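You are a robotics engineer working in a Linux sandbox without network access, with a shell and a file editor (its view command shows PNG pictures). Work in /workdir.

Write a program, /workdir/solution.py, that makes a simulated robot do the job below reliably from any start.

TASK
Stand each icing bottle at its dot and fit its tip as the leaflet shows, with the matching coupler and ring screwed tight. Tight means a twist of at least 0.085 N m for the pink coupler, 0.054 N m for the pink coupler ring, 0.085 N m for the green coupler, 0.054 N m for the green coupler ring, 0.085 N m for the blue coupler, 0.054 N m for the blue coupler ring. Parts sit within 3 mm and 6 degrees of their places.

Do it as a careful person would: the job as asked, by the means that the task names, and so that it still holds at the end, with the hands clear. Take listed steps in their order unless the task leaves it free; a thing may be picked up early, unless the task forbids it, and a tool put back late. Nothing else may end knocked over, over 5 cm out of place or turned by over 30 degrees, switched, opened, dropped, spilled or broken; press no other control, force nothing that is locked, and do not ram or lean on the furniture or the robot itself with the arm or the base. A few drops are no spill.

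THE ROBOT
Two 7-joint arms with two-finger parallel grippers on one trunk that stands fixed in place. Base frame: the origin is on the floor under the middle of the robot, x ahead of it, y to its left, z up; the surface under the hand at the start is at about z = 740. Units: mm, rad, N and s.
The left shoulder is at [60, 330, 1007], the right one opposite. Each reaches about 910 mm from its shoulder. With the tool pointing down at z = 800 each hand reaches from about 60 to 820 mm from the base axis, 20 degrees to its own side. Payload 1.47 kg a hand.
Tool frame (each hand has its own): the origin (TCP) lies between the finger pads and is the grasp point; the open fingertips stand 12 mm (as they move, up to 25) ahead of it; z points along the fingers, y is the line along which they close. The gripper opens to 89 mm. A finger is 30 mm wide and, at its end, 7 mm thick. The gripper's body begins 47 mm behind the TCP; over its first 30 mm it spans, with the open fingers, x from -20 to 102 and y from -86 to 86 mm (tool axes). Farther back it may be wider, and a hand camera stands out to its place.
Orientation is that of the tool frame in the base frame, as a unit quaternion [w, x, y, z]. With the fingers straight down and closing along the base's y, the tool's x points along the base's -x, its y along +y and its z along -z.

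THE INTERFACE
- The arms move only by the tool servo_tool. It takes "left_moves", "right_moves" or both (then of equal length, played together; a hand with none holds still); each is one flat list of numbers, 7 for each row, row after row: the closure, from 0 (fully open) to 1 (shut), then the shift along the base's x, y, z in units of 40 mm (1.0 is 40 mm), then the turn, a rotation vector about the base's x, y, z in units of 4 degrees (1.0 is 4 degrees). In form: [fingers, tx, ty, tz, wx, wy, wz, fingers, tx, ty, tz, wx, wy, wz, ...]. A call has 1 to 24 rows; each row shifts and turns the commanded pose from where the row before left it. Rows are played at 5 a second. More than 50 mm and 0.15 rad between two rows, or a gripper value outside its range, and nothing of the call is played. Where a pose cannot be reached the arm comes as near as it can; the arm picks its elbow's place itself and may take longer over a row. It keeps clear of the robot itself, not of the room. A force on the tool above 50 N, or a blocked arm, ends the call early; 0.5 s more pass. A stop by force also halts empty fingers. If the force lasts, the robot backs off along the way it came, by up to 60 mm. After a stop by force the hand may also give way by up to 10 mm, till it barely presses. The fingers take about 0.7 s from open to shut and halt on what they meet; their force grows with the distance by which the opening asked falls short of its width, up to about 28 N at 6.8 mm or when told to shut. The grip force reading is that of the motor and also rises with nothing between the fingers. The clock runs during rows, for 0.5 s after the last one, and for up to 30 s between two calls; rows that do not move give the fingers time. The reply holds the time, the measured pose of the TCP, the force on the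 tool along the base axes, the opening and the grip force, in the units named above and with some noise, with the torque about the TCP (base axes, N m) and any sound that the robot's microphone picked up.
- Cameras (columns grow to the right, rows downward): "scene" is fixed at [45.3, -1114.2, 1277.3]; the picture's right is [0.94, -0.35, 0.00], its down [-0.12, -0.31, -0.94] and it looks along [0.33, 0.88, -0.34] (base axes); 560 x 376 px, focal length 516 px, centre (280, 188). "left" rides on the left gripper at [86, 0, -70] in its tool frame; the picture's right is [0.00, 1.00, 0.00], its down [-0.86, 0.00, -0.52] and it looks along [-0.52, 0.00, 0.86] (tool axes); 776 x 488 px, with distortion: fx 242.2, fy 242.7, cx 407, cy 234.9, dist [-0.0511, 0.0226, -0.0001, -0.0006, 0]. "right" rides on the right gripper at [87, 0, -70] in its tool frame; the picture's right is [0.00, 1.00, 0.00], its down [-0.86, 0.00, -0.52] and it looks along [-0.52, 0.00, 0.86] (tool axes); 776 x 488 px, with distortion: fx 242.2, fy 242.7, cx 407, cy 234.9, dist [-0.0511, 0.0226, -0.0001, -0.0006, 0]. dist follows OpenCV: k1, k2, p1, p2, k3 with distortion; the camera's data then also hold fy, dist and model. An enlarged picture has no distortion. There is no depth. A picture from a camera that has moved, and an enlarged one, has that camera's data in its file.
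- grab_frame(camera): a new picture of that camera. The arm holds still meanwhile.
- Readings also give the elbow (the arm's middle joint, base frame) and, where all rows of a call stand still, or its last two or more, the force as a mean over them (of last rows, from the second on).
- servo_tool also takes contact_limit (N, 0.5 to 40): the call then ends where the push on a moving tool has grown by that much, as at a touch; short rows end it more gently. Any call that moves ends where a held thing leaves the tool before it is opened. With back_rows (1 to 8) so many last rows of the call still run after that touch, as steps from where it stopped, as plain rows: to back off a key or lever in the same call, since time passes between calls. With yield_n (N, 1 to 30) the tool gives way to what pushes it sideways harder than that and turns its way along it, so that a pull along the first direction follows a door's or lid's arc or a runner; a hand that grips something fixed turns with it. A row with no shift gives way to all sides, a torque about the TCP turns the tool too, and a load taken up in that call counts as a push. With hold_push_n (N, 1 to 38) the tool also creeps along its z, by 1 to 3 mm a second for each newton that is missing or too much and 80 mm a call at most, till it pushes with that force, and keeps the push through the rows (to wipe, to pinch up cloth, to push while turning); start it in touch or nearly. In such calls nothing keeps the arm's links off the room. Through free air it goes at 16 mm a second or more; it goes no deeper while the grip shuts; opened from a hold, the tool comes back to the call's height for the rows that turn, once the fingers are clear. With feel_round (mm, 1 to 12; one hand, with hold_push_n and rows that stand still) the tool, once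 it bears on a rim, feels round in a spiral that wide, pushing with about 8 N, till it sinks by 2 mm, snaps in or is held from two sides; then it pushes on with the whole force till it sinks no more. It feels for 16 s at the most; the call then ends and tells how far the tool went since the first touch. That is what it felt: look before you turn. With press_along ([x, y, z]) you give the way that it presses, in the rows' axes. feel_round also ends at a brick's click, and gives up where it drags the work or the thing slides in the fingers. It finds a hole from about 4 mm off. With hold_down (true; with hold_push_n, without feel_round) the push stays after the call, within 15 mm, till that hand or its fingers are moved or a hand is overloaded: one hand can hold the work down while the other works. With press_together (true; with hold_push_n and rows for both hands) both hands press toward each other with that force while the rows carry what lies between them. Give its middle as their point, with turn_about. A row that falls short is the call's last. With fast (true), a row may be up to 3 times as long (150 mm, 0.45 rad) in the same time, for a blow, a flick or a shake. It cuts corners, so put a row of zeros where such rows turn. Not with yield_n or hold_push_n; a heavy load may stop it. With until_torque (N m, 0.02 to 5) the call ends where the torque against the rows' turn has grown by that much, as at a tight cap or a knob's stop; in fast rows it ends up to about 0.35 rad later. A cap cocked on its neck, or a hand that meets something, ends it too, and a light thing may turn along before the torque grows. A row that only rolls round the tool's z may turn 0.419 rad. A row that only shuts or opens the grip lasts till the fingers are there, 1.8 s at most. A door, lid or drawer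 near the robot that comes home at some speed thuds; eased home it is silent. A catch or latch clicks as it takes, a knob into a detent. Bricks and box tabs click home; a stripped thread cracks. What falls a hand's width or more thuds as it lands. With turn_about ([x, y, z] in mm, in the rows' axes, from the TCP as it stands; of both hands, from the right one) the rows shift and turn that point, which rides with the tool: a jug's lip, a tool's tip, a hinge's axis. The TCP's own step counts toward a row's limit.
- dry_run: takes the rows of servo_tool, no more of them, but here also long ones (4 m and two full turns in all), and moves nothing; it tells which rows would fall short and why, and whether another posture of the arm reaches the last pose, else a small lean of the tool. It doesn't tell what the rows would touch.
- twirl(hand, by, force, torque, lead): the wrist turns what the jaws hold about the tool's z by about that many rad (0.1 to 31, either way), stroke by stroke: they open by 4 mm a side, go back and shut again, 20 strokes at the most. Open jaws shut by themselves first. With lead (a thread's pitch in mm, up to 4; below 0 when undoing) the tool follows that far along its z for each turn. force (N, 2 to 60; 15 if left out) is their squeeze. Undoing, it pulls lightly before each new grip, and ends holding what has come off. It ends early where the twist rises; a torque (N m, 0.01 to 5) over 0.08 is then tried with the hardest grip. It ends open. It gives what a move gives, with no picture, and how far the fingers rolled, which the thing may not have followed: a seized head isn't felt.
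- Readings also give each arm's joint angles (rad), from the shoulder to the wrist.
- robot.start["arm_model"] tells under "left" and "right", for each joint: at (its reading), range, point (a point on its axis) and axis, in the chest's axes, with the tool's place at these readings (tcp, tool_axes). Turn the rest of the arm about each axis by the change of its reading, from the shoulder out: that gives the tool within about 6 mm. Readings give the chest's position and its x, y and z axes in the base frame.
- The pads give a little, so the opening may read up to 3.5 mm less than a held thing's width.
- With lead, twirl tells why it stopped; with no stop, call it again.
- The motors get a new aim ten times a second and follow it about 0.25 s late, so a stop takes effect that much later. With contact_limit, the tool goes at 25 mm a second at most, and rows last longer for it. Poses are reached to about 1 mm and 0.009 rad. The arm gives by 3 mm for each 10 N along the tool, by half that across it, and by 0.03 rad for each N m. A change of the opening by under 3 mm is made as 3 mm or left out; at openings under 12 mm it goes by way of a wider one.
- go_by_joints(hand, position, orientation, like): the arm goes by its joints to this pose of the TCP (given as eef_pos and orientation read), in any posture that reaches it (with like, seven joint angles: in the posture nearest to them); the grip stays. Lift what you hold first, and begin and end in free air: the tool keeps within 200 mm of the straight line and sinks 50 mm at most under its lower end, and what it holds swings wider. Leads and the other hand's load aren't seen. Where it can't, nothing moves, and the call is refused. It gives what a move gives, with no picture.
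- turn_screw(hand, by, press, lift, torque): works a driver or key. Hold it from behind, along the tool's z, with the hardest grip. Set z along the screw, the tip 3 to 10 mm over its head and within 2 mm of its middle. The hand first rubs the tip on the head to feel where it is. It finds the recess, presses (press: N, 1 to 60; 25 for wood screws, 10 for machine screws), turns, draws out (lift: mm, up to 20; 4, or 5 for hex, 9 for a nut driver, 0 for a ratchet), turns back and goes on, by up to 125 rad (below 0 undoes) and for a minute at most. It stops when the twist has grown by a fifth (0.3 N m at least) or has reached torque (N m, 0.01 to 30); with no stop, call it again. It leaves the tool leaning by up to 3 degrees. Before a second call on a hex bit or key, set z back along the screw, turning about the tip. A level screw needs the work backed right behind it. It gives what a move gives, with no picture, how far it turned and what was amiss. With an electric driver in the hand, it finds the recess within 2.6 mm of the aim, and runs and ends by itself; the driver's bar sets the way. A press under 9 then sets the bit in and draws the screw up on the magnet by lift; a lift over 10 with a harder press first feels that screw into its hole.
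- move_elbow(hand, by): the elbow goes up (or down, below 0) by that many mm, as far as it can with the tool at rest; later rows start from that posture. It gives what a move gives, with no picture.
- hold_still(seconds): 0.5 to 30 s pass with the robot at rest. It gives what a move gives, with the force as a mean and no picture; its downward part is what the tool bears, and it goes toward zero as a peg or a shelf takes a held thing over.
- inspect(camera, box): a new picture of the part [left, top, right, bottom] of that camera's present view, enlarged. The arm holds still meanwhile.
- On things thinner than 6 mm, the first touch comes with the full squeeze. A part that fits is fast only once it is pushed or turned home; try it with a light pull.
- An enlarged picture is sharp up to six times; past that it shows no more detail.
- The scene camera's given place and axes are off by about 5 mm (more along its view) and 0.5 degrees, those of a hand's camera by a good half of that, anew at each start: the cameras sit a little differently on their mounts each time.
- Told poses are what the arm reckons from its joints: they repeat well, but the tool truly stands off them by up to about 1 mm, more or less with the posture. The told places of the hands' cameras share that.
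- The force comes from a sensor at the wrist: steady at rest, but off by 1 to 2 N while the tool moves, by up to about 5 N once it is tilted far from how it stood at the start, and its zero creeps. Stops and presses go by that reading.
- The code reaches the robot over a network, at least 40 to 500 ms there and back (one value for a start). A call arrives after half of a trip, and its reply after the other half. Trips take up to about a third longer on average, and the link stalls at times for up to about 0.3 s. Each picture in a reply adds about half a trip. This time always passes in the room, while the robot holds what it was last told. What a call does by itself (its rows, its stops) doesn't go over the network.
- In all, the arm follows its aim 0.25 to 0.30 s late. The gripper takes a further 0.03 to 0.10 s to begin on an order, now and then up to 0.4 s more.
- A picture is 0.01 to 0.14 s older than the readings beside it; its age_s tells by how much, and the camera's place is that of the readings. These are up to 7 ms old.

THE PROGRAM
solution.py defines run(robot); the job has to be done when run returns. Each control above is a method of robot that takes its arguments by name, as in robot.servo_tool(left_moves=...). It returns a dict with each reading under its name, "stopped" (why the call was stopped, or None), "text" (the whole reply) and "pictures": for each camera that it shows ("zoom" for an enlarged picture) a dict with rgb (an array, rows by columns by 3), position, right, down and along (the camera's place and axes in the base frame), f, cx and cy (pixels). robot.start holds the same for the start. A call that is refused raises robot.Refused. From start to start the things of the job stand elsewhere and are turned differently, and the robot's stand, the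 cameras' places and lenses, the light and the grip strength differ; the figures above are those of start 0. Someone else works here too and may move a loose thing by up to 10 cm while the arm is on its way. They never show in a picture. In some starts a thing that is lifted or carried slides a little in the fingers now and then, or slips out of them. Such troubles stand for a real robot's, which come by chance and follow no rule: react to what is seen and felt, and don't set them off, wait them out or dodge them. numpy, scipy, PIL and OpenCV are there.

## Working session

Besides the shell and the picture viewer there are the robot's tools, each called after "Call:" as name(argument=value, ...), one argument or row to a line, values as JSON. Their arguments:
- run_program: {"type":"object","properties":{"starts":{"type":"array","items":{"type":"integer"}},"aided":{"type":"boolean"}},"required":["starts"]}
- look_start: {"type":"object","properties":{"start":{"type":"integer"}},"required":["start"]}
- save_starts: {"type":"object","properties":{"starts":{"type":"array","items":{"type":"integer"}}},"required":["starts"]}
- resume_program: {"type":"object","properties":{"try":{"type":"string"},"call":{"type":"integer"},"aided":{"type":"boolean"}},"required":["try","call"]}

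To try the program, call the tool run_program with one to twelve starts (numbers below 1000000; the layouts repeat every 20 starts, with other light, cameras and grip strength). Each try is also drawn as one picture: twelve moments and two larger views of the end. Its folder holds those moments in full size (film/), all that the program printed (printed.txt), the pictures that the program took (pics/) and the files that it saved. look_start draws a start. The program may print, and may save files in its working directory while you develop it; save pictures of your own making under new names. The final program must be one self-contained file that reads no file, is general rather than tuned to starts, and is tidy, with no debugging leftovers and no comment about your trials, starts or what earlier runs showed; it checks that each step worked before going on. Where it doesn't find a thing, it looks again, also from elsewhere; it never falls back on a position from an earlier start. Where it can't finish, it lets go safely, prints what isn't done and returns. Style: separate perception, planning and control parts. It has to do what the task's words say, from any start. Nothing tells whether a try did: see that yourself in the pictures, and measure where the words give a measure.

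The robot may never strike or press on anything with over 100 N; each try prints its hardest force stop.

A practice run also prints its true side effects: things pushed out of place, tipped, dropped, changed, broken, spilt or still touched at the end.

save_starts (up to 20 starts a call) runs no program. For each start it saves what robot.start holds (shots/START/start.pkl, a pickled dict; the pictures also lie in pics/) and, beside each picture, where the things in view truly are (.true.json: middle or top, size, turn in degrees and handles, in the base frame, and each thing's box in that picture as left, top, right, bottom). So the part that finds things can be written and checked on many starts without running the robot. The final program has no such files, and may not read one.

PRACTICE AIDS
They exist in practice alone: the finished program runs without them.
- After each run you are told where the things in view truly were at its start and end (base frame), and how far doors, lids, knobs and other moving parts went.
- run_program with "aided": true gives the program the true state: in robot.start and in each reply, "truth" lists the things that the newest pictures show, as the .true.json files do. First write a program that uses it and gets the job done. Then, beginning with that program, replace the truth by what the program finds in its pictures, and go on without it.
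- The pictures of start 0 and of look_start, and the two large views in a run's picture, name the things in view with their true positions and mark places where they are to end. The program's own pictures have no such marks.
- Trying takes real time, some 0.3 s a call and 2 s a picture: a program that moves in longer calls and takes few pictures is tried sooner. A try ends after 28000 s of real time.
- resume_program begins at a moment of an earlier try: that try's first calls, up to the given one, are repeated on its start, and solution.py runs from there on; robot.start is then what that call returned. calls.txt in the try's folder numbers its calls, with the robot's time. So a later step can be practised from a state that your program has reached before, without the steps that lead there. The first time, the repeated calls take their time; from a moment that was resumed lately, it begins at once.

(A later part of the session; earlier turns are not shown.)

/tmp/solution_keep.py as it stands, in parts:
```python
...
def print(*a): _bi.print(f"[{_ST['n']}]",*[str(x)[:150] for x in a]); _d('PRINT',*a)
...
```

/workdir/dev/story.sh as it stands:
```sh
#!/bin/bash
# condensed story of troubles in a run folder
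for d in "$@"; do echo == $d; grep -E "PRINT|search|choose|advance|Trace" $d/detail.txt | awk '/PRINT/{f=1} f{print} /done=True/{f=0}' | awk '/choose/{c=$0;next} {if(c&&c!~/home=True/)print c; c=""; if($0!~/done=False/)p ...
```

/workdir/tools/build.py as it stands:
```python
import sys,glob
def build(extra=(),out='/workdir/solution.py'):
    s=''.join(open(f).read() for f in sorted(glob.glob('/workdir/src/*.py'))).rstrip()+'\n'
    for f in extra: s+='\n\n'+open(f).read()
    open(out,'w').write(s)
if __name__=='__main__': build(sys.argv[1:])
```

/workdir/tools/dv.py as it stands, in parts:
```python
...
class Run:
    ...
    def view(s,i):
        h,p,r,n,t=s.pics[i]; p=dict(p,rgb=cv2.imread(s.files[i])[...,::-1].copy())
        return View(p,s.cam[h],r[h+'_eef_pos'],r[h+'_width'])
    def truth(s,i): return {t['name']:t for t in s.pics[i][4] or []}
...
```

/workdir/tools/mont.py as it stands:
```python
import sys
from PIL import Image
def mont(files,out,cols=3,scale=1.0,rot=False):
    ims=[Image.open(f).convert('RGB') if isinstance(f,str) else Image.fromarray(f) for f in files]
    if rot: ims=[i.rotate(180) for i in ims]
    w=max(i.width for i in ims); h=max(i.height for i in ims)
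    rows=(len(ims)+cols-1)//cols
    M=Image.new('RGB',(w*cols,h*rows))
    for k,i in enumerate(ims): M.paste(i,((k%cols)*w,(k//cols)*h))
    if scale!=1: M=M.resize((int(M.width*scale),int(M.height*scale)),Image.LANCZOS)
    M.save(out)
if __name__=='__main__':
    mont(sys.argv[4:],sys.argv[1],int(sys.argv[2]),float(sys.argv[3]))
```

```bash
cd /workdir; cat src/20_models.py | sed -n 1,288p
```

```text
# ======================================================================================
# Models of the parts, the stand and the hand
# ======================================================================================

def outline_of(corners, spacing):
    """Middles and spans of short pieces along a closed polygon."""
    middles, spans = [], []
    for start, end in zip(corners, np.roll(corners, -1, 0)):
        count = math.ceil(np.linalg.norm(end - start) / spacing)
        middles += [start + (end - start) * (i + 0.5) / count for i in range(count)]
        spans += [(end - start) / count] * count
    return np.array(middles), np.array(spans)


class Solid:
    """A body made by sweeping a profile round its own z axis; z = 0 is its foot.

    A profile row is (height, half width, corner radius, edge, paint). A corner radius of None
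    makes the section round. The edge at that row is SHARP (always seen), SMOOTH (seen as an
    outline) or RAGGED (of no use), and `paint` is the look of the surface up to the next row.
    The rows run up the outside and then down the bore. `lying` gives the leans (degrees) at which
    the body can lie on a table, `period` the turn after which it looks the same again, and `crown`
    a closed line of points along a toothed rim.
    """
    RAGGED, SMOOTH, SHARP = range(3)

    def __init__(self, rows, lying, period=0.0, crown=None):
        self.lying, self.period = np.radians(lying), period
        self._crown = np.zeros((2, 0, 3)) if crown is None else outline_of(crown, 1.0)
        rows = [(z, half, half if corner is None else corner, edge, paint) for z, half, corner, edge, paint in rows]
        self.height = max(row[0] for row in rows)
        self.radius = max(row[1] for row in rows)
        self.square = any(row[1] != row[2] for row in rows)
        top = next(i for i, row in enumerate(rows) if row[0] == self.height)
        self._outside = np.array([row[:3] for row in rows[:top + 1]], float).T
        self._bore = np.array([row[:2] for row in rows[:top:-1]], float).T
        self._build_mesh(self._divided(rows, self.height / 20 + 1.5))

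    def _divided(self, rows, longest):
        divided = []
        for row, following in zip(rows, rows[1:] + rows[:1]):
            start, end = np.array(row[:3], float), np.array(following[:3], float)
            count = math.ceil(np.linalg.norm((end - start)[:2]) / longest) if row[4] else 1
            divided += [(*(start + (end - start) * i / count), self.SMOOTH if i else row[3], row[4])
                        for i in range(count)]
        return divided

    def _section(self):
        """Corner offsets and outward directions of the vertices of one section."""
        if not self.square:
            angles = np.arange(48) * math.pi / 24
            return np.zeros((48, 2)), np.column_stack([np.cos(angles), np.sin(angles)])
        quarter = [(1 + 1j, np.exp(1j * a)) for a in np.linspace(0, math.pi / 2, 9)]
        quarter += [(x + 1j, 1j) for x in np.linspace(1, -1, 10)[1:-1]]
        whole = np.concatenate([np.array(quarter) * 1j ** k for k in range(4)])
        return [np.column_stack([column.real, column.imag]) for column in whole.T]

    def _build_mesh(self, rows):
        z, half, corner, edge, paint = (np.array(column) for column in zip(*rows))
        offsets, directions = self._section()
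        flat = (half - corner + 1e-3)[:, None, None] * offsets + corner[:, None, None] * directions
        here = np.dstack([flat, np.repeat(z[:, None], len(offsets), 1)])
        beside, above = np.roll(here, -1, 1), np.roll(here, -1, 0)
        across = np.roll(beside, -1, 0)
        self._middles = ((here + beside + above + across) / 4).reshape(-1, 3)
        self._areas = np.cross(across - here, above - beside).reshape(-1, 3) / 2
        self._paints = np.repeat(paint, len(offsets))
        faces = np.arange(len(self._middles)).reshape(here.shape[:2])
        self._edge_middles = np.concatenate([here + beside, here + above]).reshape(-1, 3) / 2
        self._edge_spans = np.concatenate([beside - here, above - here]).reshape(-1, 3)
        self._edge_faces = np.array([np.tile(faces.ravel(), 2),
                                     np.concatenate([np.roll(faces, 1, 0), np.roll(faces, 1, 1)]).ravel()])
        self._edge_kinds = np.concatenate([np.repeat(edge, len(offsets)),
                                           np.where(self._paints == "", self.RAGGED, self.SMOOTH)])
        self._edge_kinds[np.abs(self._edge_spans).sum(1) < 0.05] = self.RAGGED
        self.skin = here[:int(np.argmax(z)) + 1, ::3].reshape(-1, 3)

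    def contains(self, points):
        z = points[..., 2]
        half, corner = (np.interp(z, self._outside[0], row) for row in self._outside[1:])
        beyond = np.maximum(np.abs(points[..., :2]) - (half - corner)[..., None], 0)
        within = np.hypot(beyond[..., 0], beyond[..., 1]) < corner - 0.15
        filled = np.hypot(points[..., 0], points[..., 1]) > np.interp(z, *self._bore) + 0.1
        return within & filled & (z > 0.1) & (z < self.height - 0.1)

    def hides(self, points, eye):
        """Which of the points, given in the body's frame, the body hides from the eye."""
        middle, size = UP * self.height / 2, math.hypot(self.radius, self.height / 2) + 2
        rays = unit(eye - points)
        nearest = np.sum((middle - points) * rays, axis=1)
        near = np.linalg.norm(points + rays * nearest[:, None] - middle, axis=1) < size
        first, last = np.maximum(nearest[near] - size, 0.5), np.maximum(nearest[near] + size, 0.5)
        depths = first[:, None] + (last - first)[:, None] * np.linspace(0, 1, 28) ** 1.6
        hidden = np.zeros(len(points), bool)
        hidden[near] = self.contains(points[near, None] + rays[near, None] * depths[..., None]).any(1)
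        return hidden

    def _facing(self, eye):
        return np.sum(unit(eye - self._middles) * self._areas, axis=1)

    def edges(self, eye):
        """Middles and spans of the outline and of the sharp edges that face the eye."""
        front = (self._facing(eye) > 0)[self._edge_faces]
        outline = (front[0] != front[1]) & (self._edge_kinds != self.RAGGED)
        shown = outline | (front[0] & (self._edge_kinds == self.SHARP))
        return np.concatenate([[self._edge_middles[shown], self._edge_spans[shown]], self._crown], axis=1)

    def spins(self, step):
        """Turns about its own axis, `step` degrees apart, that make it look different."""
        return np.arange(0, self.period + 1e-3 - math.radians(step), math.radians(step)) if self.period else [0.0]

    def faces(self, eye, up):
        """Points and paints spread evenly over the painted surface that faces the eye.

        Steel has a look of its own only where it mirrors what is above the table.
        """
        rays, normals = unit(eye - self._middles), unit(self._areas)
        skyward = 2 * np.sum(rays * normals, axis=1) * (normals @ up) - rays @ up > 0.1
        painted = (self._paints != "") & ((self._paints != "steel") | skyward)
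        total = np.cumsum(np.maximum(self._facing(eye), 0) * painted)
        chosen = np.searchsorted(total, (np.arange(1, 121) * 0.618034) % 1 * total[-1])
        return self._middles[chosen], self._paints[chosen]


def bottle_solid(paint):
    sharp, smooth, ragged = Solid.SHARP, Solid.SMOOTH, Solid.RAGGED
    return Solid([(0, 19.3, 5.6, smooth, paint), (2.7, 22, 8.3, smooth, paint), (65.3, 22, 8.3, sharp, "white"),
                  (72.5, 22, 8.3, smooth, "white"), (74.6, 21, 8.3, smooth, "white"), (80, 13.5, None, smooth, "white"),
                  (92, 13.5, None, smooth, "white"), (94, 12.7, None, sharp, "white"), (94, 11, None, sharp, ""),
                  (81, 11, None, ragged, paint), (80.9, 0, None, ragged, ""), (0, 0, None, ragged, "")],
                 lying=(90,), period=math.pi / 2)


def coupler_solid(paint):
    sharp, smooth, ragged = Solid.SHARP, Solid.SMOOTH, Solid.RAGGED
    return Solid([(0, 17.7, None, smooth, paint), (14.8, 17.7, None, smooth, paint), (16, 17.1, None, smooth, paint),
                  (16.01, 9.8, None, ragged, paint), (25, 9.7, None, smooth, paint), (25.01, 7.4, None, ragged, paint),
                  (35, 5.8, None, sharp, paint), (35, 4.4, None, sharp, ""), (13, 4.4, None, ragged, ""),
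                  (12.9, 13.7, None, ragged, ""), (0, 13.7, None, sharp, paint)], lying=(90, 121))


def ring_solid(paint):
    sharp, smooth, ragged = Solid.SHARP, Solid.SMOOTH, Solid.RAGGED
    return Solid([(0, 14.2, None, smooth, paint), (1, 14.8, None, smooth, paint), (11.8, 14.8, None, smooth, paint),
                  (13, 14.2, None, sharp, paint), (13, 9.6, None, sharp, ""), (10, 9.6, None, ragged, ""),
                  (9.9, 12.2, None, ragged, ""), (0, 12.2, None, sharp, paint)], lying=(90, 180))


def tip_solid(paint):
    sharp, smooth, ragged = Solid.SHARP, Solid.SMOOTH, Solid.RAGGED
    skirt = [(0, 10.5, None, smooth, paint), (1.2, 10.5, None, sharp, paint),
             (1.21, 9.15, None, sharp, paint), (11, 9.15, None, smooth, paint)]
    bore = [(25, 0, None, ragged, ""), (2, 0, None, ragged, ""), (0, 8.6, None, sharp, paint)]
    if paint == "steel":
        return Solid([*skirt, (34, 2.8, None, sharp, paint), (34, 2.2, None, sharp, ""), *bore], lying=(105.5,))
    angles = np.arange(48) * math.pi / 24
    if paint == "gold":   # the star has six teeth, the leaf two points
        period, top, z = math.pi / 3, 5.3, 34 - 48 / math.pi * np.abs(wrapped(angles, math.pi / 3))
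    else:
        period, top, z = math.pi, 4.6, 34 - 9 * np.abs(np.sin(angles))
    radius, notch = np.interp(z, [11, 34], [8.95, top - 0.2]), np.interp(26, [11, 34], [9.15, top])
    return Solid([*skirt, (26, notch, None, ragged, ""), (34, top, None, ragged, ""), (34, top, None, ragged, ""),
                  (25.1, notch, None, ragged, ""), *bore], lying=(100.5,), period=period,
                 crown=np.column_stack([radius * np.cos(angles), radius * np.sin(angles), z]))


@dataclass(frozen=True)
class Kind:
    """What the job needs to know about one kind of part."""
    solid: object       # makes its Solid from a paint
    seat: float         # height of its foot above the pocket's floor when it is home
    entry: float        # the same when it rests loose on its thread
    approach: float     # height above the pocket's floor of what it has to pass first
    width: float        # between the fingers
    grips: tuple        # heights on the part at which the fingers close, as it stands and as it lies
    rights: float = 0   # the lean (degrees) from which it drops back onto its foot, if it does
    touch: float = 3.0  # N with which it is set down
    pitch: float = 0.0  # of its thread
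    twist: float = 0.0  # N m with which it is tightened


KINDS = {
    "bottle": Kind(bottle_solid, seat=0, entry=0, approach=30, width=44, grips=(51, 49), rights=14, touch=8),
    "coupler": Kind(coupler_solid, seat=82, entry=90, approach=94, width=36, grips=(9, 7), rights=42,
                    touch=4, pitch=4, twist=0.2),
    "tip": Kind(tip_solid, seat=107, entry=107, approach=117, width=18, grips=(9, 11)),
    "ring": Kind(ring_solid, seat=99, entry=105, approach=141, width=30, grips=(8, 6), rights=45,
                 pitch=3, twist=0.14),
}


class Part:
    """One loose part, with where it was last seen."""

    def __init__(self, step, colour):
        self.step, self.colour, self.kind = step, colour, KINDS[step]
        self.paint = LEAFLET_TIPS[colour] if step == "tip" else colour
        self.name = f"{self.paint} {step}"
        self.solid = self.kind.solid(self.paint)
        self.pose = None       # where it was last seen
        self.lost = False      # it has to be looked for again
        self.mounted = False   # on its place in the stand, though perhaps not tight yet
        self.done = False
        self.attempts = 0

    @property
    def middle(self):
        return self.pose.outward(UP * self.solid.height / 2)

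    @property
    def skin(self):
        return self.pose.outward(self.solid.skin)

    @property
    def stands(self):
        return self.pose.lean < 0.5

    @property
    def lies(self):
        return 0.5 < self.pose.lean < 2.6

    @property
    def grip(self):
        return self.kind.grips[not self.stands]

    def resting(self, place, yaw, lean=0.0):
        """Its pose with its middle over `place`, a point of the surface that it rests on."""
        axes = rotation([0, 0, yaw]) @ rotation([0, lean, 0])
        middle = axes[:, 2] * self.solid.height / 2
        return Pose(place - np.array([middle[0], middle[1], np.min(self.solid.skin @ axes[2])]), axes)


class StandBody:
    """The block with three square pockets in a row and a coloured dot beside each."""
    HALF = np.array([130.0, 50.0])
    TOP, RIM, FLOOR, PITCH = 36.0, 34.8, 6.0, 85.0
    POCKET_Y, POCKET_HALF, DOT_Y, DOT_RADIUS = 10.0, 22.6, -33.0, 9.0

    def __init__(self, colours):
        self.places = dict(zip(colours, (-self.PITCH, 0.0, self.PITCH)))
        square = np.array([[1, 1, 0], [-1, 1, 0], [-1, -1, 0], [1, -1, 0]])
        circle = np.array([[math.cos(a), math.sin(a), 0] for a in np.arange(24) * math.pi / 12])
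        shapes = [square * [*self.HALF, 0] + UP * self.RIM]
        for x in self.places.values():
            shapes += [square * self.POCKET_HALF + [x, self.POCKET_Y, self.RIM],
                       circle * self.DOT_RADIUS + [x, self.DOT_Y, self.TOP]]
        self._edges = [np.concatenate(column) for column in zip(*(outline_of(shape, 6) for shape in shapes))]
        self._dots = np.concatenate([circle[::3] * 5 + [x, self.DOT_Y, self.TOP] for x in self.places.values()])
        self._paints = np.repeat(list(self.places), 8)
        self.skin = np.array([[x, y, z] for x in np.linspace(-130, 130, 27) for y in np.linspace(-50, 50, 11)
                              for z in (0, 18, 36) if z == 36 or abs(x) == 130 or abs(y) == 50], float)

    def pocket(self, colour):
        return np.array([self.places[colour], self.POCKET_Y, self.FLOOR])

    def hides(self, points, eye):
        share = (self.TOP - points[:, 2:]) / (eye[2] - points[:, 2:])
        x, y = (points + (eye - points) * share)[:, :2].T
        on_block = (np.abs(x) < self.HALF[0]) & (np.abs(y) < self.HALF[1])
        in_pocket = np.maximum(np.abs(wrapped(x, self.PITCH)), np.abs(y - self.POCKET_Y)) < self.POCKET_HALF
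        return (points[:, 2] < self.RIM - 1) & on_block & ~in_pocket

    def edges(self, eye):
        return self._edges

    def faces(self, eye, up):
        return self._dots, self._paints


def fingertip_reach(width):
    """How far the fingertips stand ahead of the TCP; they swing on 55 mm links."""
    return math.sqrt(55 ** 2 - (width / 2 - 9) ** 2) - 30.04


def hand_boxes(width):
    """The hand as boxes (low corner, high corner) in the tool frame."""
    tip, inner = fingertip_reach(width), width / 2
    finger = [((-16, inner, tip - 12), (16, inner + 7, tip)),
              ((-16, inner, tip - 32), (16, inner + 13, tip - 12)),
              ((-16, inner, tip - 50), (16, inner + 30, tip - 32)),
              ((-16, inner + 4, tip - 75), (16, inner + 42, tip - 50))]
    mirrored = [((lo[0], -hi[1], lo[2]), (hi[0], -lo[1], hi[2])) for lo, hi in finger]
    body = [((-20, -60, -77), (36, 60, -47)), ((-38, -62, -150), (38, 62, -77)),
            ((-62, -18, -135), (-38, 18, -90)), ((-48, -48, -300), (48, 48, -150))]
    camera = [((66, -22, -108), (118, 22, -56)), ((38, -22, -140), (100, 22, -100))]
    return np.array(finger + mirrored + body + camera, float)
```

```bash
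cd /workdir; cat dev/show.py; cat > dev/t40.py <<'E'
import sys; sys.path.insert(0,'/workdir/tools')
from dv import *
R=Run(sys.argv[1]); a,b=int(sys.argv[2]),int(sys.argv[3]); name=sys.argv[4]
for i,(h,p,r,n,t) in R.pics.items():
    if a<=n<=b:
        T=R.truth(i).get(name); v=R.view(i)
        print(i,n,h,'zoom' if v.focal[0]>250 else 'wide',v.hand.origin,T and (T['centre'],T['tilt'],T.get('yaw'),T.get('box')))
E
python dev/t40.py runs/033_start563 335 394 "gold star tip"; grep -E "^\[3[3-9][0-9] " runs/033_start563/detail.txt | cut -c1-200 | head -30
```

```text
import sys; sys.path.insert(0,'/workdir/tools')
from dv import *
"""show.py dir scale cols pics... : pictures with the episode's result laid over"""
R=Run(sys.argv[1]); ims=[]
for i in map(int,sys.argv[4:]):
    es=[e for e in R.episodes if e['pic']==abs(i)]
    v=R.view(abs(i))
    im=overlay(v,[(SOL[e['part']],Pose(*e['result'])) for e in es[-1:] if i>0],boxes=True)
    cv2.putText(im,str(abs(i)),(5,25),0,.8,(255,0,0),2); ims.append(im)
mont(ims,'/workdir/view/a.png',int(sys.argv[3]),float(sys.argv[2]))
88 335 right wide [ 701.8 -398.6  833.8] ([697.0, -398.0, 757.0], 0, 143.0, None)
89 336 right zoom [ 701.8 -398.6  833.8] ([697.0, -398.0, 757.0], 0, 143.0, None)
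90 342 right zoom [ 698.3 -397.2  768.3] ([698.0, -398.0, 757.0], 0, 143.0, None)
91 351 right wide [ 537.9 -100.8  964.1] ([633.0, -133.0, 757.0], 180, 40.0, None)
92 352 right zoom [ 537.9 -100.8  964.1] ([633.0, -133.0, 757.0], 180, 40.0, None)
93 353 right zoom [ 537.9 -100.8  964.1] ([633.0, -133.0, 757.0], 180, 40.0, None)
94 354 right zoom [ 537.9 -100.8  964.1] ([633.0, -133.0, 757.0], 180, 40.0, None)
95 355 right zoom [ 537.9 -100.8  964.1] ([633.0, -133.0, 757.0], 180, 40.0, None)
96 357 right wide [545.  -15.1 959. ] ([633.0, -133.0, 757.0], 180, 40.0, None)
97 359 right zoom [ 632.4 -145.7  839. ] ([633.0, -133.0, 757.0], 180, 40.0, None)
98 361 right wide [545.5 -15.2 988.8] ([633.0, -133.0, 757.0], 180, 40.0, None)
99 364 right wide [545.6 -15.  988.8] ([633.0, -133.0, 757.0], 180, 40.0, None)
100 368 left zoom [648.4 218.  982.4] ([633.0, -133.0, 757.0], 180, 40.0, None)
101 371 right wide [ 460.5 -231.1 1000.2] ([633.0, -133.0, 757.0], 180, 40.0, None)
102 373 right wide [ 480.3 -130.1  929.5] ([633.0, -133.0, 757.0], 180, 40.0, None)
103 375 right wide [ 450.8 -250.8  899.7] ([633.0, -133.0, 757.0], 180, 40.0, None)
104 377 right wide [ 480.4 -201.2  990.4] ([633.0, -133.0, 757.0], 180, 40.0, None)
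105 379 right wide [ 461.2 -300.6  939.7] ([633.0, -133.0, 757.0], 180, 40.0, None)
106 381 right wide [ 430.2 -221.2  899.4] ([633.0, -133.0, 757.0], 180, 40.0, None)
107 384 left wide [ 459.7  231.2 1002.1] ([633.0, -133.0, 757.0], 180, 40.0, None)
108 386 left wide [479.8 130.5 932.6] ([633.0, -133.0, 757.0], 180, 40.0, None)
109 388 left wide [450.2 251.  902.2] ([633.0, -133.0, 757.0], 180, 40.0, None)
110 390 left wide [480.4 200.6 992.5] ([633.0, -133.0, 757.0], 180, 40.0, None)
111 392 left wide [459.9 301.1 942.1] ([633.0, -133.0, 757.0], 180, 40.0, None)
112 394 left wide [429.6 221.5 901.7] ([633.0, -133.0, 757.0], 180, 40.0, None)
[330 721s] twirl 19 12.462 6 the twist at the wrist rose to the torque asked for [550.1, -186.6, 857.0] [-0.4, -0.1, 0.4] [0.03, -0.05, -0.02]
[332 723s] match_seated blue coupler pic 87 e0.61 p0.99 s0.86 moved [-0.   0.4 -1.1] [-0. -0. -0.] err [-0.8 -0.4 -0.6] tilt 0
[332 723s] advance blue coupler done=True cpu 2.6
[333 723s] choose gold tip right [ 702.3 -398.8  768. ] h-96 t0 o36 true=True -> [545.1 -16.2 881. ] h-87 t0 home=True c15.2 cpu 0.2
[336 727s] match_near gold tip pic 89 e0.59 p0.95 s0.91 moved [-1.3  3.9 -0. ] [ 0.  -0.  -7.2] err [-1.  -1.4 -0. ] tilt 0
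[337 727s] choose gold tip right [ 698.5 -397.2  768. ] h-96 t0 o36 true=True -> [545.1 -16.2 881. ] h-87 t0 home=True c15.1 cpu 0.2
[342 736s] match_gripped gold tip pic 90 e0.55 p0.80 s0.90 moved [-0.5  0.  -0. ] [ 0.  -0.  -0.3] err [-1.4 -0.4 -0. ] tilt 0
[345 744s] PRINT gold tip: DEV DROP 12/3
[352 757s] match_seated pink coupler pic 92 e0.62 p1.00 s0.87 moved [ 0.3  0.2 -0.8] [-0. -0.  0.] err [ 0.4  1.1 -0.3] tilt 0
[353 757s] match_seated gold tip pic 93 e0.18 p0.00 s0.90 moved [ 0.1 -1.2  5. ] [  0.1   0.1 -28.9] err [ 122.    80.2 -107.4] tilt 180
[354 757s] match_seated green coupler pic 94 e0.62 p0.97 s0.87 moved [0.2 1.3 0.2] [-0. -0.  0.] err [-0.9  0.8  0.7] tilt 0
[355 757s] match_seated blue coupler pic 95 e0.72 p1.00 s0.88 moved [-0.  -0.5  0. ] [-0. -0.  0.] err [-0.6  0.5  0.5] tilt 0
[355 757s] check_stand pink coupler gold tip green coupler blue coupler cpu 0.6
[359 768s] match_near gold tip pic 97 e0.14 p0.34 s0.91 moved [-6.1 -8.4 -0.1] [  0.1   0.1 -23.9] err [-3.1  4.2  0. ] tilt 180
[359 768s] match_near gold tip pic 97 e0.17 p0.76 s0.98 moved [-0.5  0.3 -0. ] [47.1 13.7  8.6] err [-2.4 -0.1  8.7] tilt 180
[365 784s] tuck right [ 143.9 -153.9 1231. ] [ 1.4  0.6 -1.1  1.5  0.6  1.4  1.3] [ 1.4  0.7 -1.2  1.5  0.6  1.4  1.2]
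[368 794s] match_near gold tip pic 100 e0.04 p0.00 s0.98 moved [ 8.5 -0.3  0. ] [ 0.  -0.  -0.1] err [-352.7  103.3    8.2] tilt 180
[368 794s] match_near gold tip pic 100 e0.10 p0.00 s0.98 moved [ 0.3  0.2 -0. ] [-3.6 -9.1  1.7] err [-359.5  122.5    8.1] tilt 180
[394 852s] PRINT gold tip: it is not to be seen
[398 862s] match_seated pink coupler pic 114 e0.69 p1.00 s0.88 moved [-0.1 -0.6 -0. ] [-0. -0.  0.] err [-0.2  0.2  0.5] tilt 0
[399 862s] match_seated gold tip pic 115 e0.15 p0.00 s0.88 moved [-0.  -2.3  4.8] [  0.    0.1 -40.4] err [  83.   118.2 -107.9] tilt 180
```

```bash
cd /workdir; bash dev/story.sh runs/033_start576 | head -50; python dev/t40.py runs/033_start576 120 190 "green icing bottle" | head -20; python dev/t40.py runs/033_start576 535 600 "pink coupler"
```

```text
== runs/033_start576
[44] pink bottle: DEV DROP 13/4
[55] search pink bottle [533 185 762. ] lean 90 truth [[533, 185, 762], 90] 
[61] choose pink bottle left [534 187 779] h-113 t0 o62 true=True -> [460 -98 779] h-107 t0 c10 
[77] search pink bottle [ 458 -100 762. ] lean 90 truth [[459, -101, 762], 90] 
[82] choose pink bottle right [460 -93 780] h-107 t45 o62 true=True -> [ 453 -118 799] h-107 t-38 c23 
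[99] search pink bottle [ 457 -104. 787. ] lean 0 truth [[458, -104, 787], 0] 
[120] advance pink bottle done=True 
[137] green bottle: DEV DROP 4/4
[148] search green bottle [734 503 762. ] lean 90 truth [[735, 503, 762], 90] 
[153] choose green bottle left [735. 504. 779] h86 t15 o62 true=True -> [460 -99 779] h13 t15 c15 
[172] search green bottle [ 432 -106 762. ] lean 90 truth [[460, -101, 762], 90] 
[178] choose green bottle left [ 420. -109 778] h13 t60 o62 true=True -> [ 448 -102 799] h13 t-30 c19 
[252] green bottle: it is not to be seen
[536] advance blue bottle done=True 
[552] pink coupler: DEV DROP 2/2
[565] search pink coupler [455. 233 754. ] lean 121 truth [[462, 221, 757], 180] 
[566] choose pink coupler left [459 225 777] h-60 t0 o54 true=True -> [ 466 -106 777] h-47 t0 c10 
[569] pink coupler: it is not where it was
[579] search pink coupler [453 232 754. ] lean 121 truth [[462, 221, 757], 180] 
[580] choose pink coupler left [458 225 777] h-50 t0 o54 true=True -> [ 466 -106 777] h-47 t0 c10 
[583] pink coupler: it is not where it was
[593] search pink coupler [451 227 754. ] lean 121 truth [[462, 221, 757], 180] 
[595] choose pink coupler right [449 228 776] h-27 t60 o54 true=True -> [471 217 771] h-27 t-19 c39 
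[599] pink coupler: it is not where it was
[611] search pink coupler [450 226. 754. ] lean 121 truth [[462, 221, 757], 180] 
[616] choose pink coupler left [458 223 777] h-15 t0 o54 true=True -> [ 468 -102 777] h-17 t0 c10 
[624] pink coupler: it does not look right between the fingers
[636] choose pink coupler left [459 224 777] h-12 t0 o54 true=True -> [ 468 -102 777] h-17 t0 c10 
[644] pink coupler: it does not look right between the fingers
[656] choose pink coupler left [460 225 777] h-11 t0 o54 true=True -> [ 468 -102 777] h-17 t0 c10 
[662] pink coupler: it does not look right between the fingers
[674] choose pink coupler left [460 226 777] h-11 t0 o54 true=True -> [ 468 -102 777] h-17 t0 c10 
[681] pink coupler: it does not look right between the fingers
[702] blue coupler: DEV DROP 8/2
[715] search blue coupler [521 199 757] lean 0 truth [[521, 199, 757], 0] 
[738] advance blue coupler done=True 
[755] steel tip: DEV DROP 6/3
[768] search steel tip [648 -91 757. ] lean 0 truth [[649, -92, 757], 0] 
[792] advance steel tip done=True 
[808] blue ring: DEV DROP 7/4
[821] search blue ring [608 -23 782] lean 0 truth [[609, -24, 782], 0] 
[849] advance blue ring done=True 
[855] Not done: green bottle, pink coupler, green coupler, gold tip, copper tip, pink ring, green ring
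33 120 right zoom [469.5  58.7 877. ] ([718.0, 420.0, 787.0], 0, 165.0, None)
34 124 left wide [718.  421.1 893. ] ([718.0, 420.0, 787.0], 0, 165.0, None)
35 125 left zoom [718.  421.1 893. ] ([718.0, 420.0, 787.0], 0, 165.0, None)
36 134 left zoom [716.9 420.1 808.7] ([718.0, 420.0, 787.0], 0, 165.0, None)
37 142 left wide [549.5  27.8 964.5] ([735.0, 503.0, 762.0], 90, 176.0, None)
38 143 left zoom [549.5  27.8 964.5] ([735.0, 503.0, 762.0], 90, 176.0, None)
39 144 left zoom [549.5  27.8 964.5] ([735.0, 503.0, 762.0], 90, 176.0, None)
40 146 left wide [658.7 323.4 959.8] ([735.0, 503.0, 762.0], 90, 176.0, None)
41 148 left zoom [639.8 479.5 840.1] ([735.0, 503.0, 762.0], 90, 176.0, None)
42 151 left wide [734.  503.2 865.2] ([735.0, 503.0, 762.0], 90, 176.0, None)
43 152 left zoom [734.  503.2 865.2] ([735.0, 503.0, 762.0], 90, 176.0, None)
44 161 left zoom [735.5 503.2 779.5] ([735.0, 503.0, 762.0], 90, 176.0, None)
45 170 right wide [ 461.  -100.3  959.1] ([460.0, -101.0, 762.0], 90, 103.0, None)
46 172 right zoom [372.3 -58.  839.1] ([460.0, -101.0, 762.0], 90, 103.0, None)
47 176 left wide [ 417.8 -109.2  865.2] ([460.0, -101.0, 762.0], 90, 103.0, None)
48 177 left zoom [ 417.8 -109.2  865.2] ([460.0, -101.0, 762.0], 90, 103.0, None)
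49 184 left zoom [ 419.9 -109.5  778.7] ([460.0, -101.0, 762.0], 90, 103.0, None)
194 536 left zoom [635.4  16.1 872.2] ([510.0, 262.0, 757.0], 0, -104.0, None)
195 539 left wide [505.5 259.7 829.8] ([510.0, 262.0, 757.0], 0, -104.0, None)
196 540 left zoom [505.5 259.7 829.8] ([510.0, 262.0, 757.0], 0, -104.0, None)
197 549 left zoom [510.  262.  766.9] ([510.0, 262.0, 758.0], 0, -104.0, None)
198 557 left wide [550.4  27.6 964.4] ([462.0, 221.0, 757.0], 180, 12.0, None)
199 558 left zoom [550.4  27.6 964.4] ([462.0, 221.0, 757.0], 180, 12.0, None)
200 559 left zoom [550.4  27.6 964.4] ([462.0, 221.0, 757.0], 180, 12.0, None)
201 560 left zoom [550.4  27.6 964.4] ([462.0, 221.0, 757.0], 180, 12.0, None)
202 561 left zoom [550.4  27.6 964.4] ([462.0, 221.0, 757.0], 180, 12.0, None)
203 563 left wide [487.6 158.2 959.9] ([462.0, 221.0, 757.0], 180, 12.0, None)
204 565 left zoom [457.9 232.1 840.5] ([462.0, 221.0, 757.0], 180, 12.0, None)
205 568 left wide [459.5 224.7 847.3] ([462.0, 221.0, 757.0], 180, 12.0, None)
206 569 left zoom [459.5 224.7 847.3] ([462.0, 221.0, 757.0], 180, 12.0, None)
207 571 left wide [550.9  27.  965.2] ([462.0, 221.0, 757.0], 180, 12.0, None)
208 572 left zoom [550.9  27.  965.2] ([462.0, 221.0, 757.0], 180, 12.0, None)
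209 573 left zoom [550.9  27.  965.2] ([462.0, 221.0, 757.0], 180, 12.0, None)
210 574 left zoom [550.9  27.  965.2] ([462.0, 221.0, 757.0], 180, 12.0, None)
211 575 left zoom [550.9  27.  965.2] ([462.0, 221.0, 757.0], 180, 12.0, None)
212 577 left wide [455.6 232.5 960.5] ([462.0, 221.0, 757.0], 180, 12.0, None)
213 579 left zoom [455.6 226.5 839.8] ([462.0, 221.0, 757.0], 180, 12.0, None)
214 582 left wide [460.  225.4 847. ] ([462.0, 221.0, 757.0], 180, 12.0, None)
215 583 left zoom [460.  225.4 847. ] ([462.0, 221.0, 757.0], 180, 12.0, None)
216 585 left wide [551.   28.  964.6] ([462.0, 221.0, 757.0], 180, 12.0, None)
217 586 left zoom [551.   28.  964.6] ([462.0, 221.0, 757.0], 180, 12.0, None)
218 587 left zoom [551.   28.  964.6] ([462.0, 221.0, 757.0], 180, 12.0, None)
219 588 left zoom [551.   28.  964.6] ([462.0, 221.0, 757.0], 180, 12.0, None)
220 589 left zoom [551.   28.  964.6] ([462.0, 221.0, 757.0], 180, 12.0, None)
221 591 left wide [453.2 232.  960.1] ([462.0, 221.0, 757.0], 180, 12.0, None)
222 593 left zoom [454.4 225.5 839.9] ([462.0, 221.0, 757.0], 180, 12.0, None)
223 598 right wide [455.6 229.1 844. ] ([462.0, 221.0, 757.0], 180, 12.0, None)
224 599 right zoom [455.6 229.1 844. ] ([462.0, 221.0, 757.0], 180, 12.0, None)
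```

```bash
cd /workdir; bash dev/story.sh runs/033_start574 | head -60;  python dev/lean.py "runs/033*"; cat dev/lean.py
```

```text
== runs/033_start574
[38] pink bottle: DEV DROP 1/4
[53] search pink bottle [690 101. 787. ] lean 0 truth [[690, 100, 787], 0] 
[78] advance pink bottle done=True 
[93] green bottle: DEV DROP 2/4
[155] green bottle: it is not to be seen
[501] advance blue bottle done=True 
[517] pink coupler: DEV DROP 3/3
[530] search pink coupler [364. 15 754. ] lean 121 truth [[365, 16, 754], 123] 
[535] choose pink coupler right [372 18 777] h21 t0 o54 true=True -> [496 126 777] h46 t0 c11 
[553] search pink coupler [493 118. 754. ] lean 121 truth [[494, 118, 754], 122] 
[558] choose pink coupler left [495 119 778] h34 t45 o54 true=True -> [514 132 769] h34 t-34 c32 
[574] search pink coupler [462 89 754. ] lean 121 truth [[462, 89, 754], 123] 
[579] choose pink coupler left [459 98 777] h-76 t0 o54 true=True -> [304 7 777] h-53 t0 c10 
[597] search pink coupler [306 -2 754. ] lean 121 truth [[306, -3, 754], 123] 
[604] choose pink coupler right [304 -0 778] h136 t45 o54 true=True -> [288 14 769] h136 t-34 c33 
[620] search pink coupler [341 -19 754. ] lean 121 truth [[341, -19, 754], 123] 
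[626] choose pink coupler right [335 -12 777] h128 t0 o54 true=True -> [492 128 777] h76 t0 c11 
[635] pink coupler: the arm fell short
[651] search pink coupler [340 -19. 754. ] lean 121 truth [[341, -18, 754], 122] 
[660] choose pink coupler right [335 -11 777] h126 t0 o54 true=True -> [496 126 777] h46 t0 c11 
[667] pink coupler: the arm fell short
[683] search pink coupler [339 -19 754. ] lean 121 truth [[339, -19, 754], 122] 
[693] choose pink coupler right [334 -12 777] h125 t0 o54 true=True -> [496 126 777] h46 t0 c11 
[702] pink coupler: the arm fell short
[743] advance blue coupler done=True 
[758] steel tip: DEV DROP 8/2
[772] search steel tip [ 589 -196 757. ] lean 0 truth [[590, -197, 757], 0] 
[796] advance steel tip done=True 
[829] Not done: green bottle, pink coupler, green coupler, gold tip, copper tip, pink ring, green ring
033_start562 wall 480 elbow-wall (-98, 15) tucks 8 []
033_start563 wall 530 elbow-wall (-175, 14) tucks 14 []
033_start564 wall 680 elbow-wall (-301, 268) tucks 1 []
033_start565 wall 580 elbow-wall (-143, 119) tucks 5 []
033_start572 wall 680 elbow-wall (-216, 3) tucks 4 []
033_start574 wall 480 elbow-wall (-107, 451) tucks 24 [(447, 'the left forearm leant on something, up to 69 N'), (450, 'the left forearm leant on something, up to 24 N'), (451, 'the left forearm leant on something, up to 14 N')]
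033_start576 wall 630 elbow-wall (-160, 546) tucks 6 []
033_start579 wall 680 elbow-wall (-244, 87) tucks 2 []
import sys,glob,pickle,re,numpy as np
for d in sorted(sum((glob.glob(a) for a in sys.argv[1:]),[])):
    try: L=pickle.load(open(d+'/log.pkl','rb'))
    except Exception: continue
    m=re.search(r'wall (\d+)',open(d+'/detail.txt').read()); wall=int(m.group(1)) if m else 0
    n=0; ev=[]; worst=(-999,0); tucks=0
    for name,k,e in L['log']:
        if isinstance(e,str): continue
        n+=1; tucks+=name in('go_by_joints','move_elbow')
        ev+=[(n,l[:60]) for l in e['text'].split('\n') if 'leant' in l or 'touch' in l and 'hand' in l]
        if 'left_elbow' in e and n>1: worst=max(worst,(round(e['left_elbow'][1]-wall),n))
    print(d[-12:],'wall',wall,'elbow-wall',worst,'tucks',tucks,ev[:3])
```

```bash
cd /workdir; grep -E "^\[1[678][0-9] " runs/033_start576/detail.txt | cut -c1-200; python dev/show.py runs/033_start576 0.6 3 45 46 47 48 49 204
```

```text
[161 267s] match_gripped green bottle pic 44 e0.52 p0.58 s0.93 moved [-0.1 -0.1 -0. ] [-0.2  0.   0.6] err [0.4 0.3 0.1] tilt 90
[167 286s] advance green bottle done=False cpu 1.7
[172 298s] match_near green bottle pic 46 e0.43 p0.53 s1.00 moved [-1.   0.4 -0. ] [-0.   0.   1.8] err [-28.4  -1.7  -0.1] tilt 90
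[172 298s] match_near green bottle pic 46 e0.43 p0.53 s1.00 moved [-0.1 -0.1 -0. ] [ 0. -0. -0.] err [-28.4  -1.7  -0.1] tilt 90
[172 298s] search green bottle [ 432.1 -106.4  762. ] lean 90 truth [[460.0, -101.0, 762.0], 90] cpu 1.2
[174 303s] choose green bottle left [ 419.8 -109.2  778.5] h13 t60 o62 true=True -> [ 448.4 -102.6  799.6] h13 t-30 home=False c20.5 cpu 0.1
[177 308s] match_near green bottle pic 48 e0.34 p0.73 s1.00 moved [0.1 0.1 0.2] [ 0.2 -0.  -0.1] err [-14.2  -0.5 -24.4] tilt 90
[177 308s] match_near green bottle pic 48 e0.35 p0.73 s1.00 moved [-0.  -0.3 -0. ] [ 0.3 -0.  -0.2] err [-14.2  -0.5 -24.4] tilt 90
[178 308s] choose green bottle left [ 420.  -109.4  778.5] h13 t60 o62 true=True -> [ 448.6 -102.8  799.6] h13 t-30 home=False c19.5 cpu 0.0
[184 318s] match_gripped green bottle pic 49 e0.35 p0.69 s0.99 moved [ 1.5 -0.2  2.6] [ 0.1 -0.  -0.1] err [-12.7  -0.8 -21.9] tilt 90
[186 329s] touch [446.8, -103.2, 827.4] [-0.6, -0.4, 0.2]
[188 332s] advance green bottle done=False cpu 2.4
[189 333s] tuck left [ 193.   114.  1163.9] [-2.  -0.9  2.2  1.2  1.   1.8  0.6] [-2.  -0.9  2.3  1.2  0.9  1.8  0.6]
```

View /workdir/view/a.png

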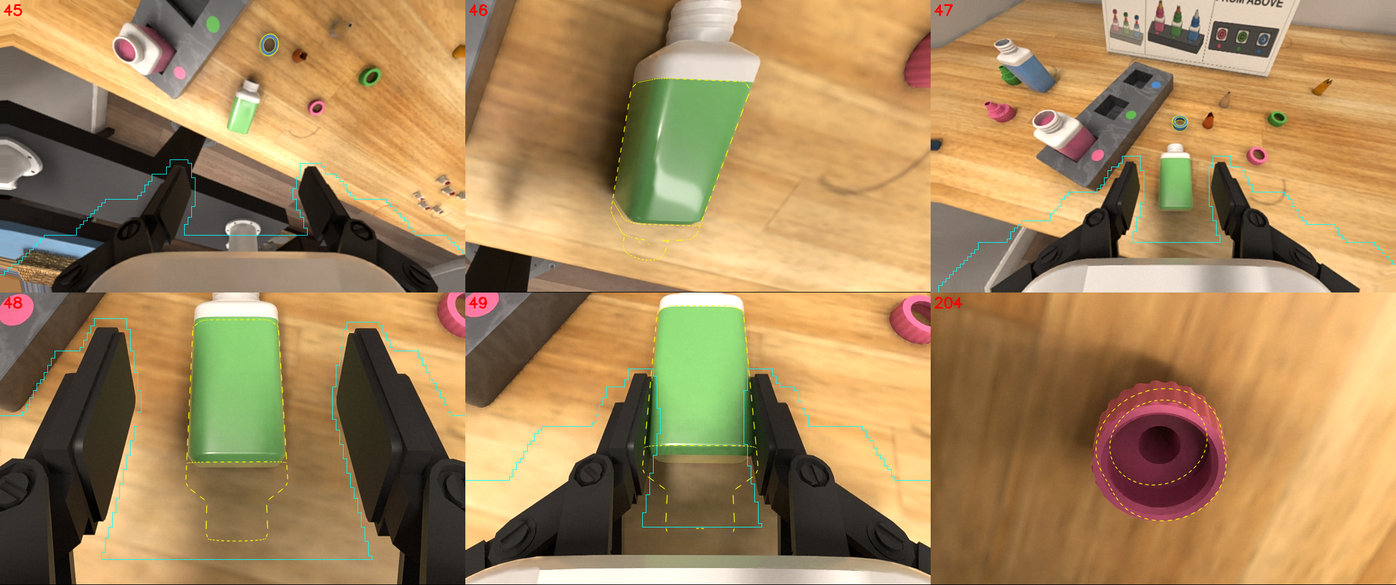

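```bash
cd /workdir; grep -E "^\[4[4-8][0-9] " runs/033_start572/detail.txt | cut -c1-170; grep -E "^\[6[3-7][0-9] " runs/033_start572/detail.txt | cut -c1-170;  python dev/t40.py runs/033_start572 633 673 "pink coupler ring"
```

```text
[442 810s] match_seated gold tip pic 116 e0.58 p0.93 s0.93 moved [-0.1  0.4  1.1] [ -0.   -0.  -26.8] err [-0.3  0.1  1.1] tilt 0
[443 810s] match_seated green coupler pic 117 e0.57 p0.96 s0.87 moved [-0.4  0.8 -1.2] [-0. -0. -0.] err [ 0.7 -0.  -0.7] tilt 0
[444 810s] match_seated copper tip pic 118 e0.22 p0.00 s0.82 moved [-0.1  1.2  4.2] [  -0.    -0.  -106.1] err [-155.4  137.1 -117.8] tilt 101
[445 810s] match_seated blue coupler pic 119 e0.55 p1.00 s0.88 moved [-0.7  0.3 -0.4] [0. 0. 0.] err [-0.  -0.3  0.1] tilt 0
[445 810s] check_stand gold tip green coupler copper tip blue coupler cpu 0.7
[449 818s] match_near copper tip pic 121 e0.55 p0.69 s0.98 moved [ 0.4 -0.2 -0. ] [68.8  0.1 13.2] err [ 0.1 -0.   0.1] tilt 101
[449 818s] match_near copper tip pic 121 e0.57 p0.70 s0.99 moved [ 0. -0.  0.] [98.3  0.3 18.3] err [ 0.1 -0.1  0.1] tilt 101
[449 818s] search copper tip [ 673.1 -151.9  747.9] lean 101 truth [[673.0, -152.0, 748.0], 101] cpu 1.3
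[450 818s] choose copper tip right [ 667.3 -153.   768. ] h10 t0 o36 true=True -> [404.5 -47.9 767.8] h-21 t0 home=False c15.3 cpu 0.2
[453 821s] match_near copper tip pic 123 e0.50 p0.65 s0.97 moved [-0.2  0.2  0. ] [19.7  0.   3.4] err [-0.1  0.1  0.1] tilt 101
[454 821s] choose copper tip right [ 667.1 -153.2  768. ] h11 t0 o36 true=True -> [404.5 -47.9 767.9] h-21 t0 home=False c15.3 cpu 0.3
[462 832s] match_gripped copper tip pic 124 e0.45 p0.20 s0.96 moved [ 0.4 -0.4 -0. ] [167.2  -0.   30.6] err [ 0.3 -0.3  0.1] tilt 101
[462 832s] PRINT copper tip: it does not look right between the fingers
[467 839s] match_seated gold tip pic 126 e0.57 p0.93 s0.93 moved [-0.1  0.4  0.8] [  0.2  -0.  -26.9] err [-0.3  0.1  0.8] tilt 0
[468 839s] match_seated green coupler pic 127 e0.56 p0.98 s0.86 moved [-0.4  0.7 -1.8] [0. 0. 0.] err [ 0.7 -0.  -1.3] tilt 0
[469 839s] match_seated blue coupler pic 128 e0.54 p0.99 s0.88 moved [-0.7  0.4 -1.1] [0. 0. 0.] err [-0.  -0.2 -0.6] tilt 0
[469 839s] check_stand gold tip green coupler blue coupler cpu 0.4
[470 839s] choose copper tip right [ 667.1 -153.2  768. ] h11 t0 o36 true=True -> [404.5 -47.9 767.9] h-21 t0 home=False c16.0 cpu 0.2
[473 844s] match_near copper tip pic 130 e0.47 p0.66 s0.97 moved [ 0.2 -0.3 -0. ] [9.8 0.1 2.3] err [ 0.1 -0.   0.1] tilt 101
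[474 844s] choose copper tip right [ 667.3 -153.   768. ] h10 t0 o36 true=True -> [404.5 -47.9 767.9] h-21 t0 home=False c15.3 cpu 0.2
[482 855s] match_gripped copper tip pic 131 e0.45 p0.20 s0.96 moved [ 0.3 -0.1 -0. ] [157.4   1.   29. ] err [ 0.4 -0.1  0.1] tilt 101
[482 855s] PRINT copper tip: it does not look right between the fingers
[487 862s] match_seated gold tip pic 133 e0.57 p0.93 s0.93 moved [-0.2  0.8  0.5] [  0.1   0.1 -24.9] err [-0.4  0.4  0.5] tilt 0
[488 862s] match_seated green coupler pic 134 e0.55 p0.98 s0.86 moved [-0.4  1.  -1.9] [0. 0. 0.] err [ 0.7  0.2 -1.4] tilt 0
[489 862s] match_seated blue coupler pic 135 e0.53 p0.98 s0.87 moved [-0.7  0.7 -1.1] [0. 0. 0.] err [-0.   0.1 -0.6] tilt 0
[489 862s] check_stand gold tip green coupler blue coupler cpu 0.5
[630 1032s] match_gripped pink ring pic 181 e0.67 p0.90 s1.00 moved [-0.6  0.1 -0. ] [0. 0. 0.] err [0.1 0.4 0.5] tilt 0
[631 1035s] SOUND ['heard: thud']
[633 1037s] PRINT pink ring: DEV DROP 6/3
[639 1045s] match_seated gold tip pic 183 e0.58 p0.94 s0.93 moved [-0.2  0.2  0.8] [  0.  -0. -27.] err [-0.3 -0.1  0.8] tilt 0
[640 1045s] match_seated pink ring pic 184 e0.23 p0.79 s0.77 moved [-0.  -2.7  3.7] [ 0. -0. -0.] err [-203.3   36.8  -93.9] tilt 34
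[641 1045s] match_seated green coupler pic 185 e0.56 p0.96 s0.86 moved [-0.4  0.5 -1.3] [-0.  0.  0.] err [ 0.7 -0.3 -0.8] tilt 0
[642 1045s] match_seated steel tip pic 186 e0.54 p0.12 s0.63 moved [ 0.  -0.  -0.6] [ 0. -0. -0.] err [-0.   0.7 -0.6] tilt 0
[642 1045s] check_stand gold tip pink ring green coupler steel tip cpu 0.6
[654 1076s] match_near pink ring pic 191 e0.21 p1.00 s0.96 moved [-6.9 -1.4  0. ] [0. 0. 0.] err [-3.6 -0.3  7.5] tilt 34
[654 1076s] match_near pink ring pic 191 e0.27 p0.97 s0.97 moved [ 0.2  2.  -0. ] [0. 0. 0.] err [-2.9  1.4  7.5] tilt 34
[654 1076s] match_near pink ring pic 191 e0.27 p0.95 s0.95 moved [-1.3  0.4  0. ] [0. 0. 0.] err [-4.4 -0.2  7.5] tilt 34
[657 1085s] match_near pink ring pic 192 e0.06 p0.00 s1.00 moved [-8.4 -7.9  0.1] [0.  0.  0.4] err [176.3 431.8  -3.9] tilt 34
[657 1085s] match_near pink ring pic 192 e0.18 p0.00 s1.00 moved [-1.2  1.4  0. ] [-0.  -0.  -1.2] err [175.2 445.   -3.9] tilt 34
[657 1085s] match_near pink ring pic 192 e0.23 p0.00 s1.00 moved [-0.5 -2.9  0. ] [-0.  -0.  -2.9] err [175.6 441.1  -3.9] tilt 34
[659 1091s] tuck right [-107.1 -410.1 1240.1] [ 0.2 -0.8 -0.8  2.3 -0.5  1.4 -0.3] [ 0.3 -0.8 -0.8  2.3 -0.6  1.5 -0.3]
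[668 1107s] tuck right [  58.1 -364.9 1303. ] [ 0.6 -0.2 -0.5  2.3 -0.1  1.   1.5] [ 0.6 -0.2 -0.5  2.3 -0.1  1.   1.5]
[671 1114s] match_near pink ring pic 197 e0.14 p0.25 s1.00 moved [ 9.7 -5.7 -0.1] [-0.  -0.  -1.2] err [135.1 497.5  -2.6] tilt 34
[671 1114s] match_near pink ring pic 197 e0.28 p0.68 s1.00 moved [ 0.1 -0.  -0. ] [0.  0.  0.2] err [138.4 495.7  -2.6] tilt 34
[671 1114s] match_near pink ring pic 197 e0.31 p0.67 s1.00 moved [ 0.4  0.4 -0. ] [0.  0.  1.6] err [138.8 495.9  -2.6] tilt 34
[673 1116s] match_near pink ring pic 198 e0.24 p0.67 s1.00 moved [-8.6 -9.5  0.1] [0.  0.  5.5] err [265.4 425.8  -3.3] tilt 34
[673 1116s] match_near pink ring pic 198 e0.29 p0.70 s1.00 moved [-0.  -0.1  0. ] [-0.  -0.  -0.3] err [265.  425.2  -3.3] tilt 34
[673 1116s] match_near pink ring pic 198 e0.30 p0.71 s1.00 moved [-0.5 -0.5  0. ] [-0.  -0.  -1.7] err [264.5 425.1  -3.3] tilt 34
[673 1116s] search pink ring [928.9 125.3 754.8] lean 90 truth [[500.0, -133.0, 754.0], 34] cpu 7.5
[673 1116s] PRINT pink ring: neither hand can take it
[677 1125s] match_seated gold tip pic 200 e0.59 p0.92 s0.93 moved [-0.   0.1  0.7] [ -0.2  -0.  -26.2] err [-0.3 -0.1  0.7] tilt 0
[678 1125s] match_seated green coupler pic 201 e0.59 p0.97 s0.88 moved [-0.2  0.9 -1. ] [0. 0. 0.] err [ 0.5 -0.2 -0.5] tilt 0
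[679 1125s] match_seated steel tip pic 202 e0.53 p0.17 s0.65 moved [ 0.1 -0.  -0.4] [0. 0. 0.] err [ 0.3  0.6 -0.4] tilt 0
[679 1125s] check_stand gold tip green coupler steel tip cpu 0.5
[679 1125s] PRINT pink ring: neither hand can take it
182 638 right wide [553.1  11.3 965.1] ([500.0, -133.0, 754.0], 34, -9.0, None)
183 639 right zoom [553.1  11.3 965.1] ([500.0, -133.0, 754.0], 34, -9.0, None)
184 640 right zoom [553.1  11.3 965.1] ([500.0, -133.0, 754.0], 34, -9.0, None)
185 641 right zoom [553.1  11.3 965.1] ([500.0, -133.0, 754.0], 34, -9.0, None)
186 642 right zoom [553.1  11.3 965.1] ([500.0, -133.0, 754.0], 34, -9.0, None)
187 644 right wide [474.4 -55.  959.6] ([500.0, -133.0, 754.0], 34, -9.0, None)
188 646 right wide [474.1 -54.9 990.3] ([500.0, -133.0, 754.0], 34, -9.0, None)
189 649 right wide [474.6 -55.2 989.5] ([500.0, -133.0, 754.0], 34, -9.0, None)
190 652 right wide [ 460.2 -231.8 1000.4] ([500.0, -133.0, 754.0], 34, -9.0, None)
191 654 right zoom [ 503.4 -133.7  841.1] ([500.0, -133.0, 754.0], 34, -9.0, None)
192 657 left zoom [633.1 148.2 980.2] ([500.0, -133.0, 754.0], 34, -9.0, None)
193 661 right wide [ 480.4 -129.1  929.2] ([500.0, -133.0, 754.0], 34, -9.0, None)
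194 663 right wide [ 449.8 -249.5  899.1] ([500.0, -133.0, 754.0], 34, -9.0, None)
195 665 right wide [ 479.7 -199.8  990. ] ([500.0, -133.0, 754.0], 34, -9.0, None)
196 667 right wide [ 460.6 -300.   939.8] ([500.0, -133.0, 754.0], 34, -9.0, None)
197 671 left zoom [639.  171.9 980.4] ([500.0, -133.0, 754.0], 34, -9.0, None)
198 673 left zoom [646.2 200.1 980.3] ([500.0, -133.0, 754.0], 34, -9.0, None)
```

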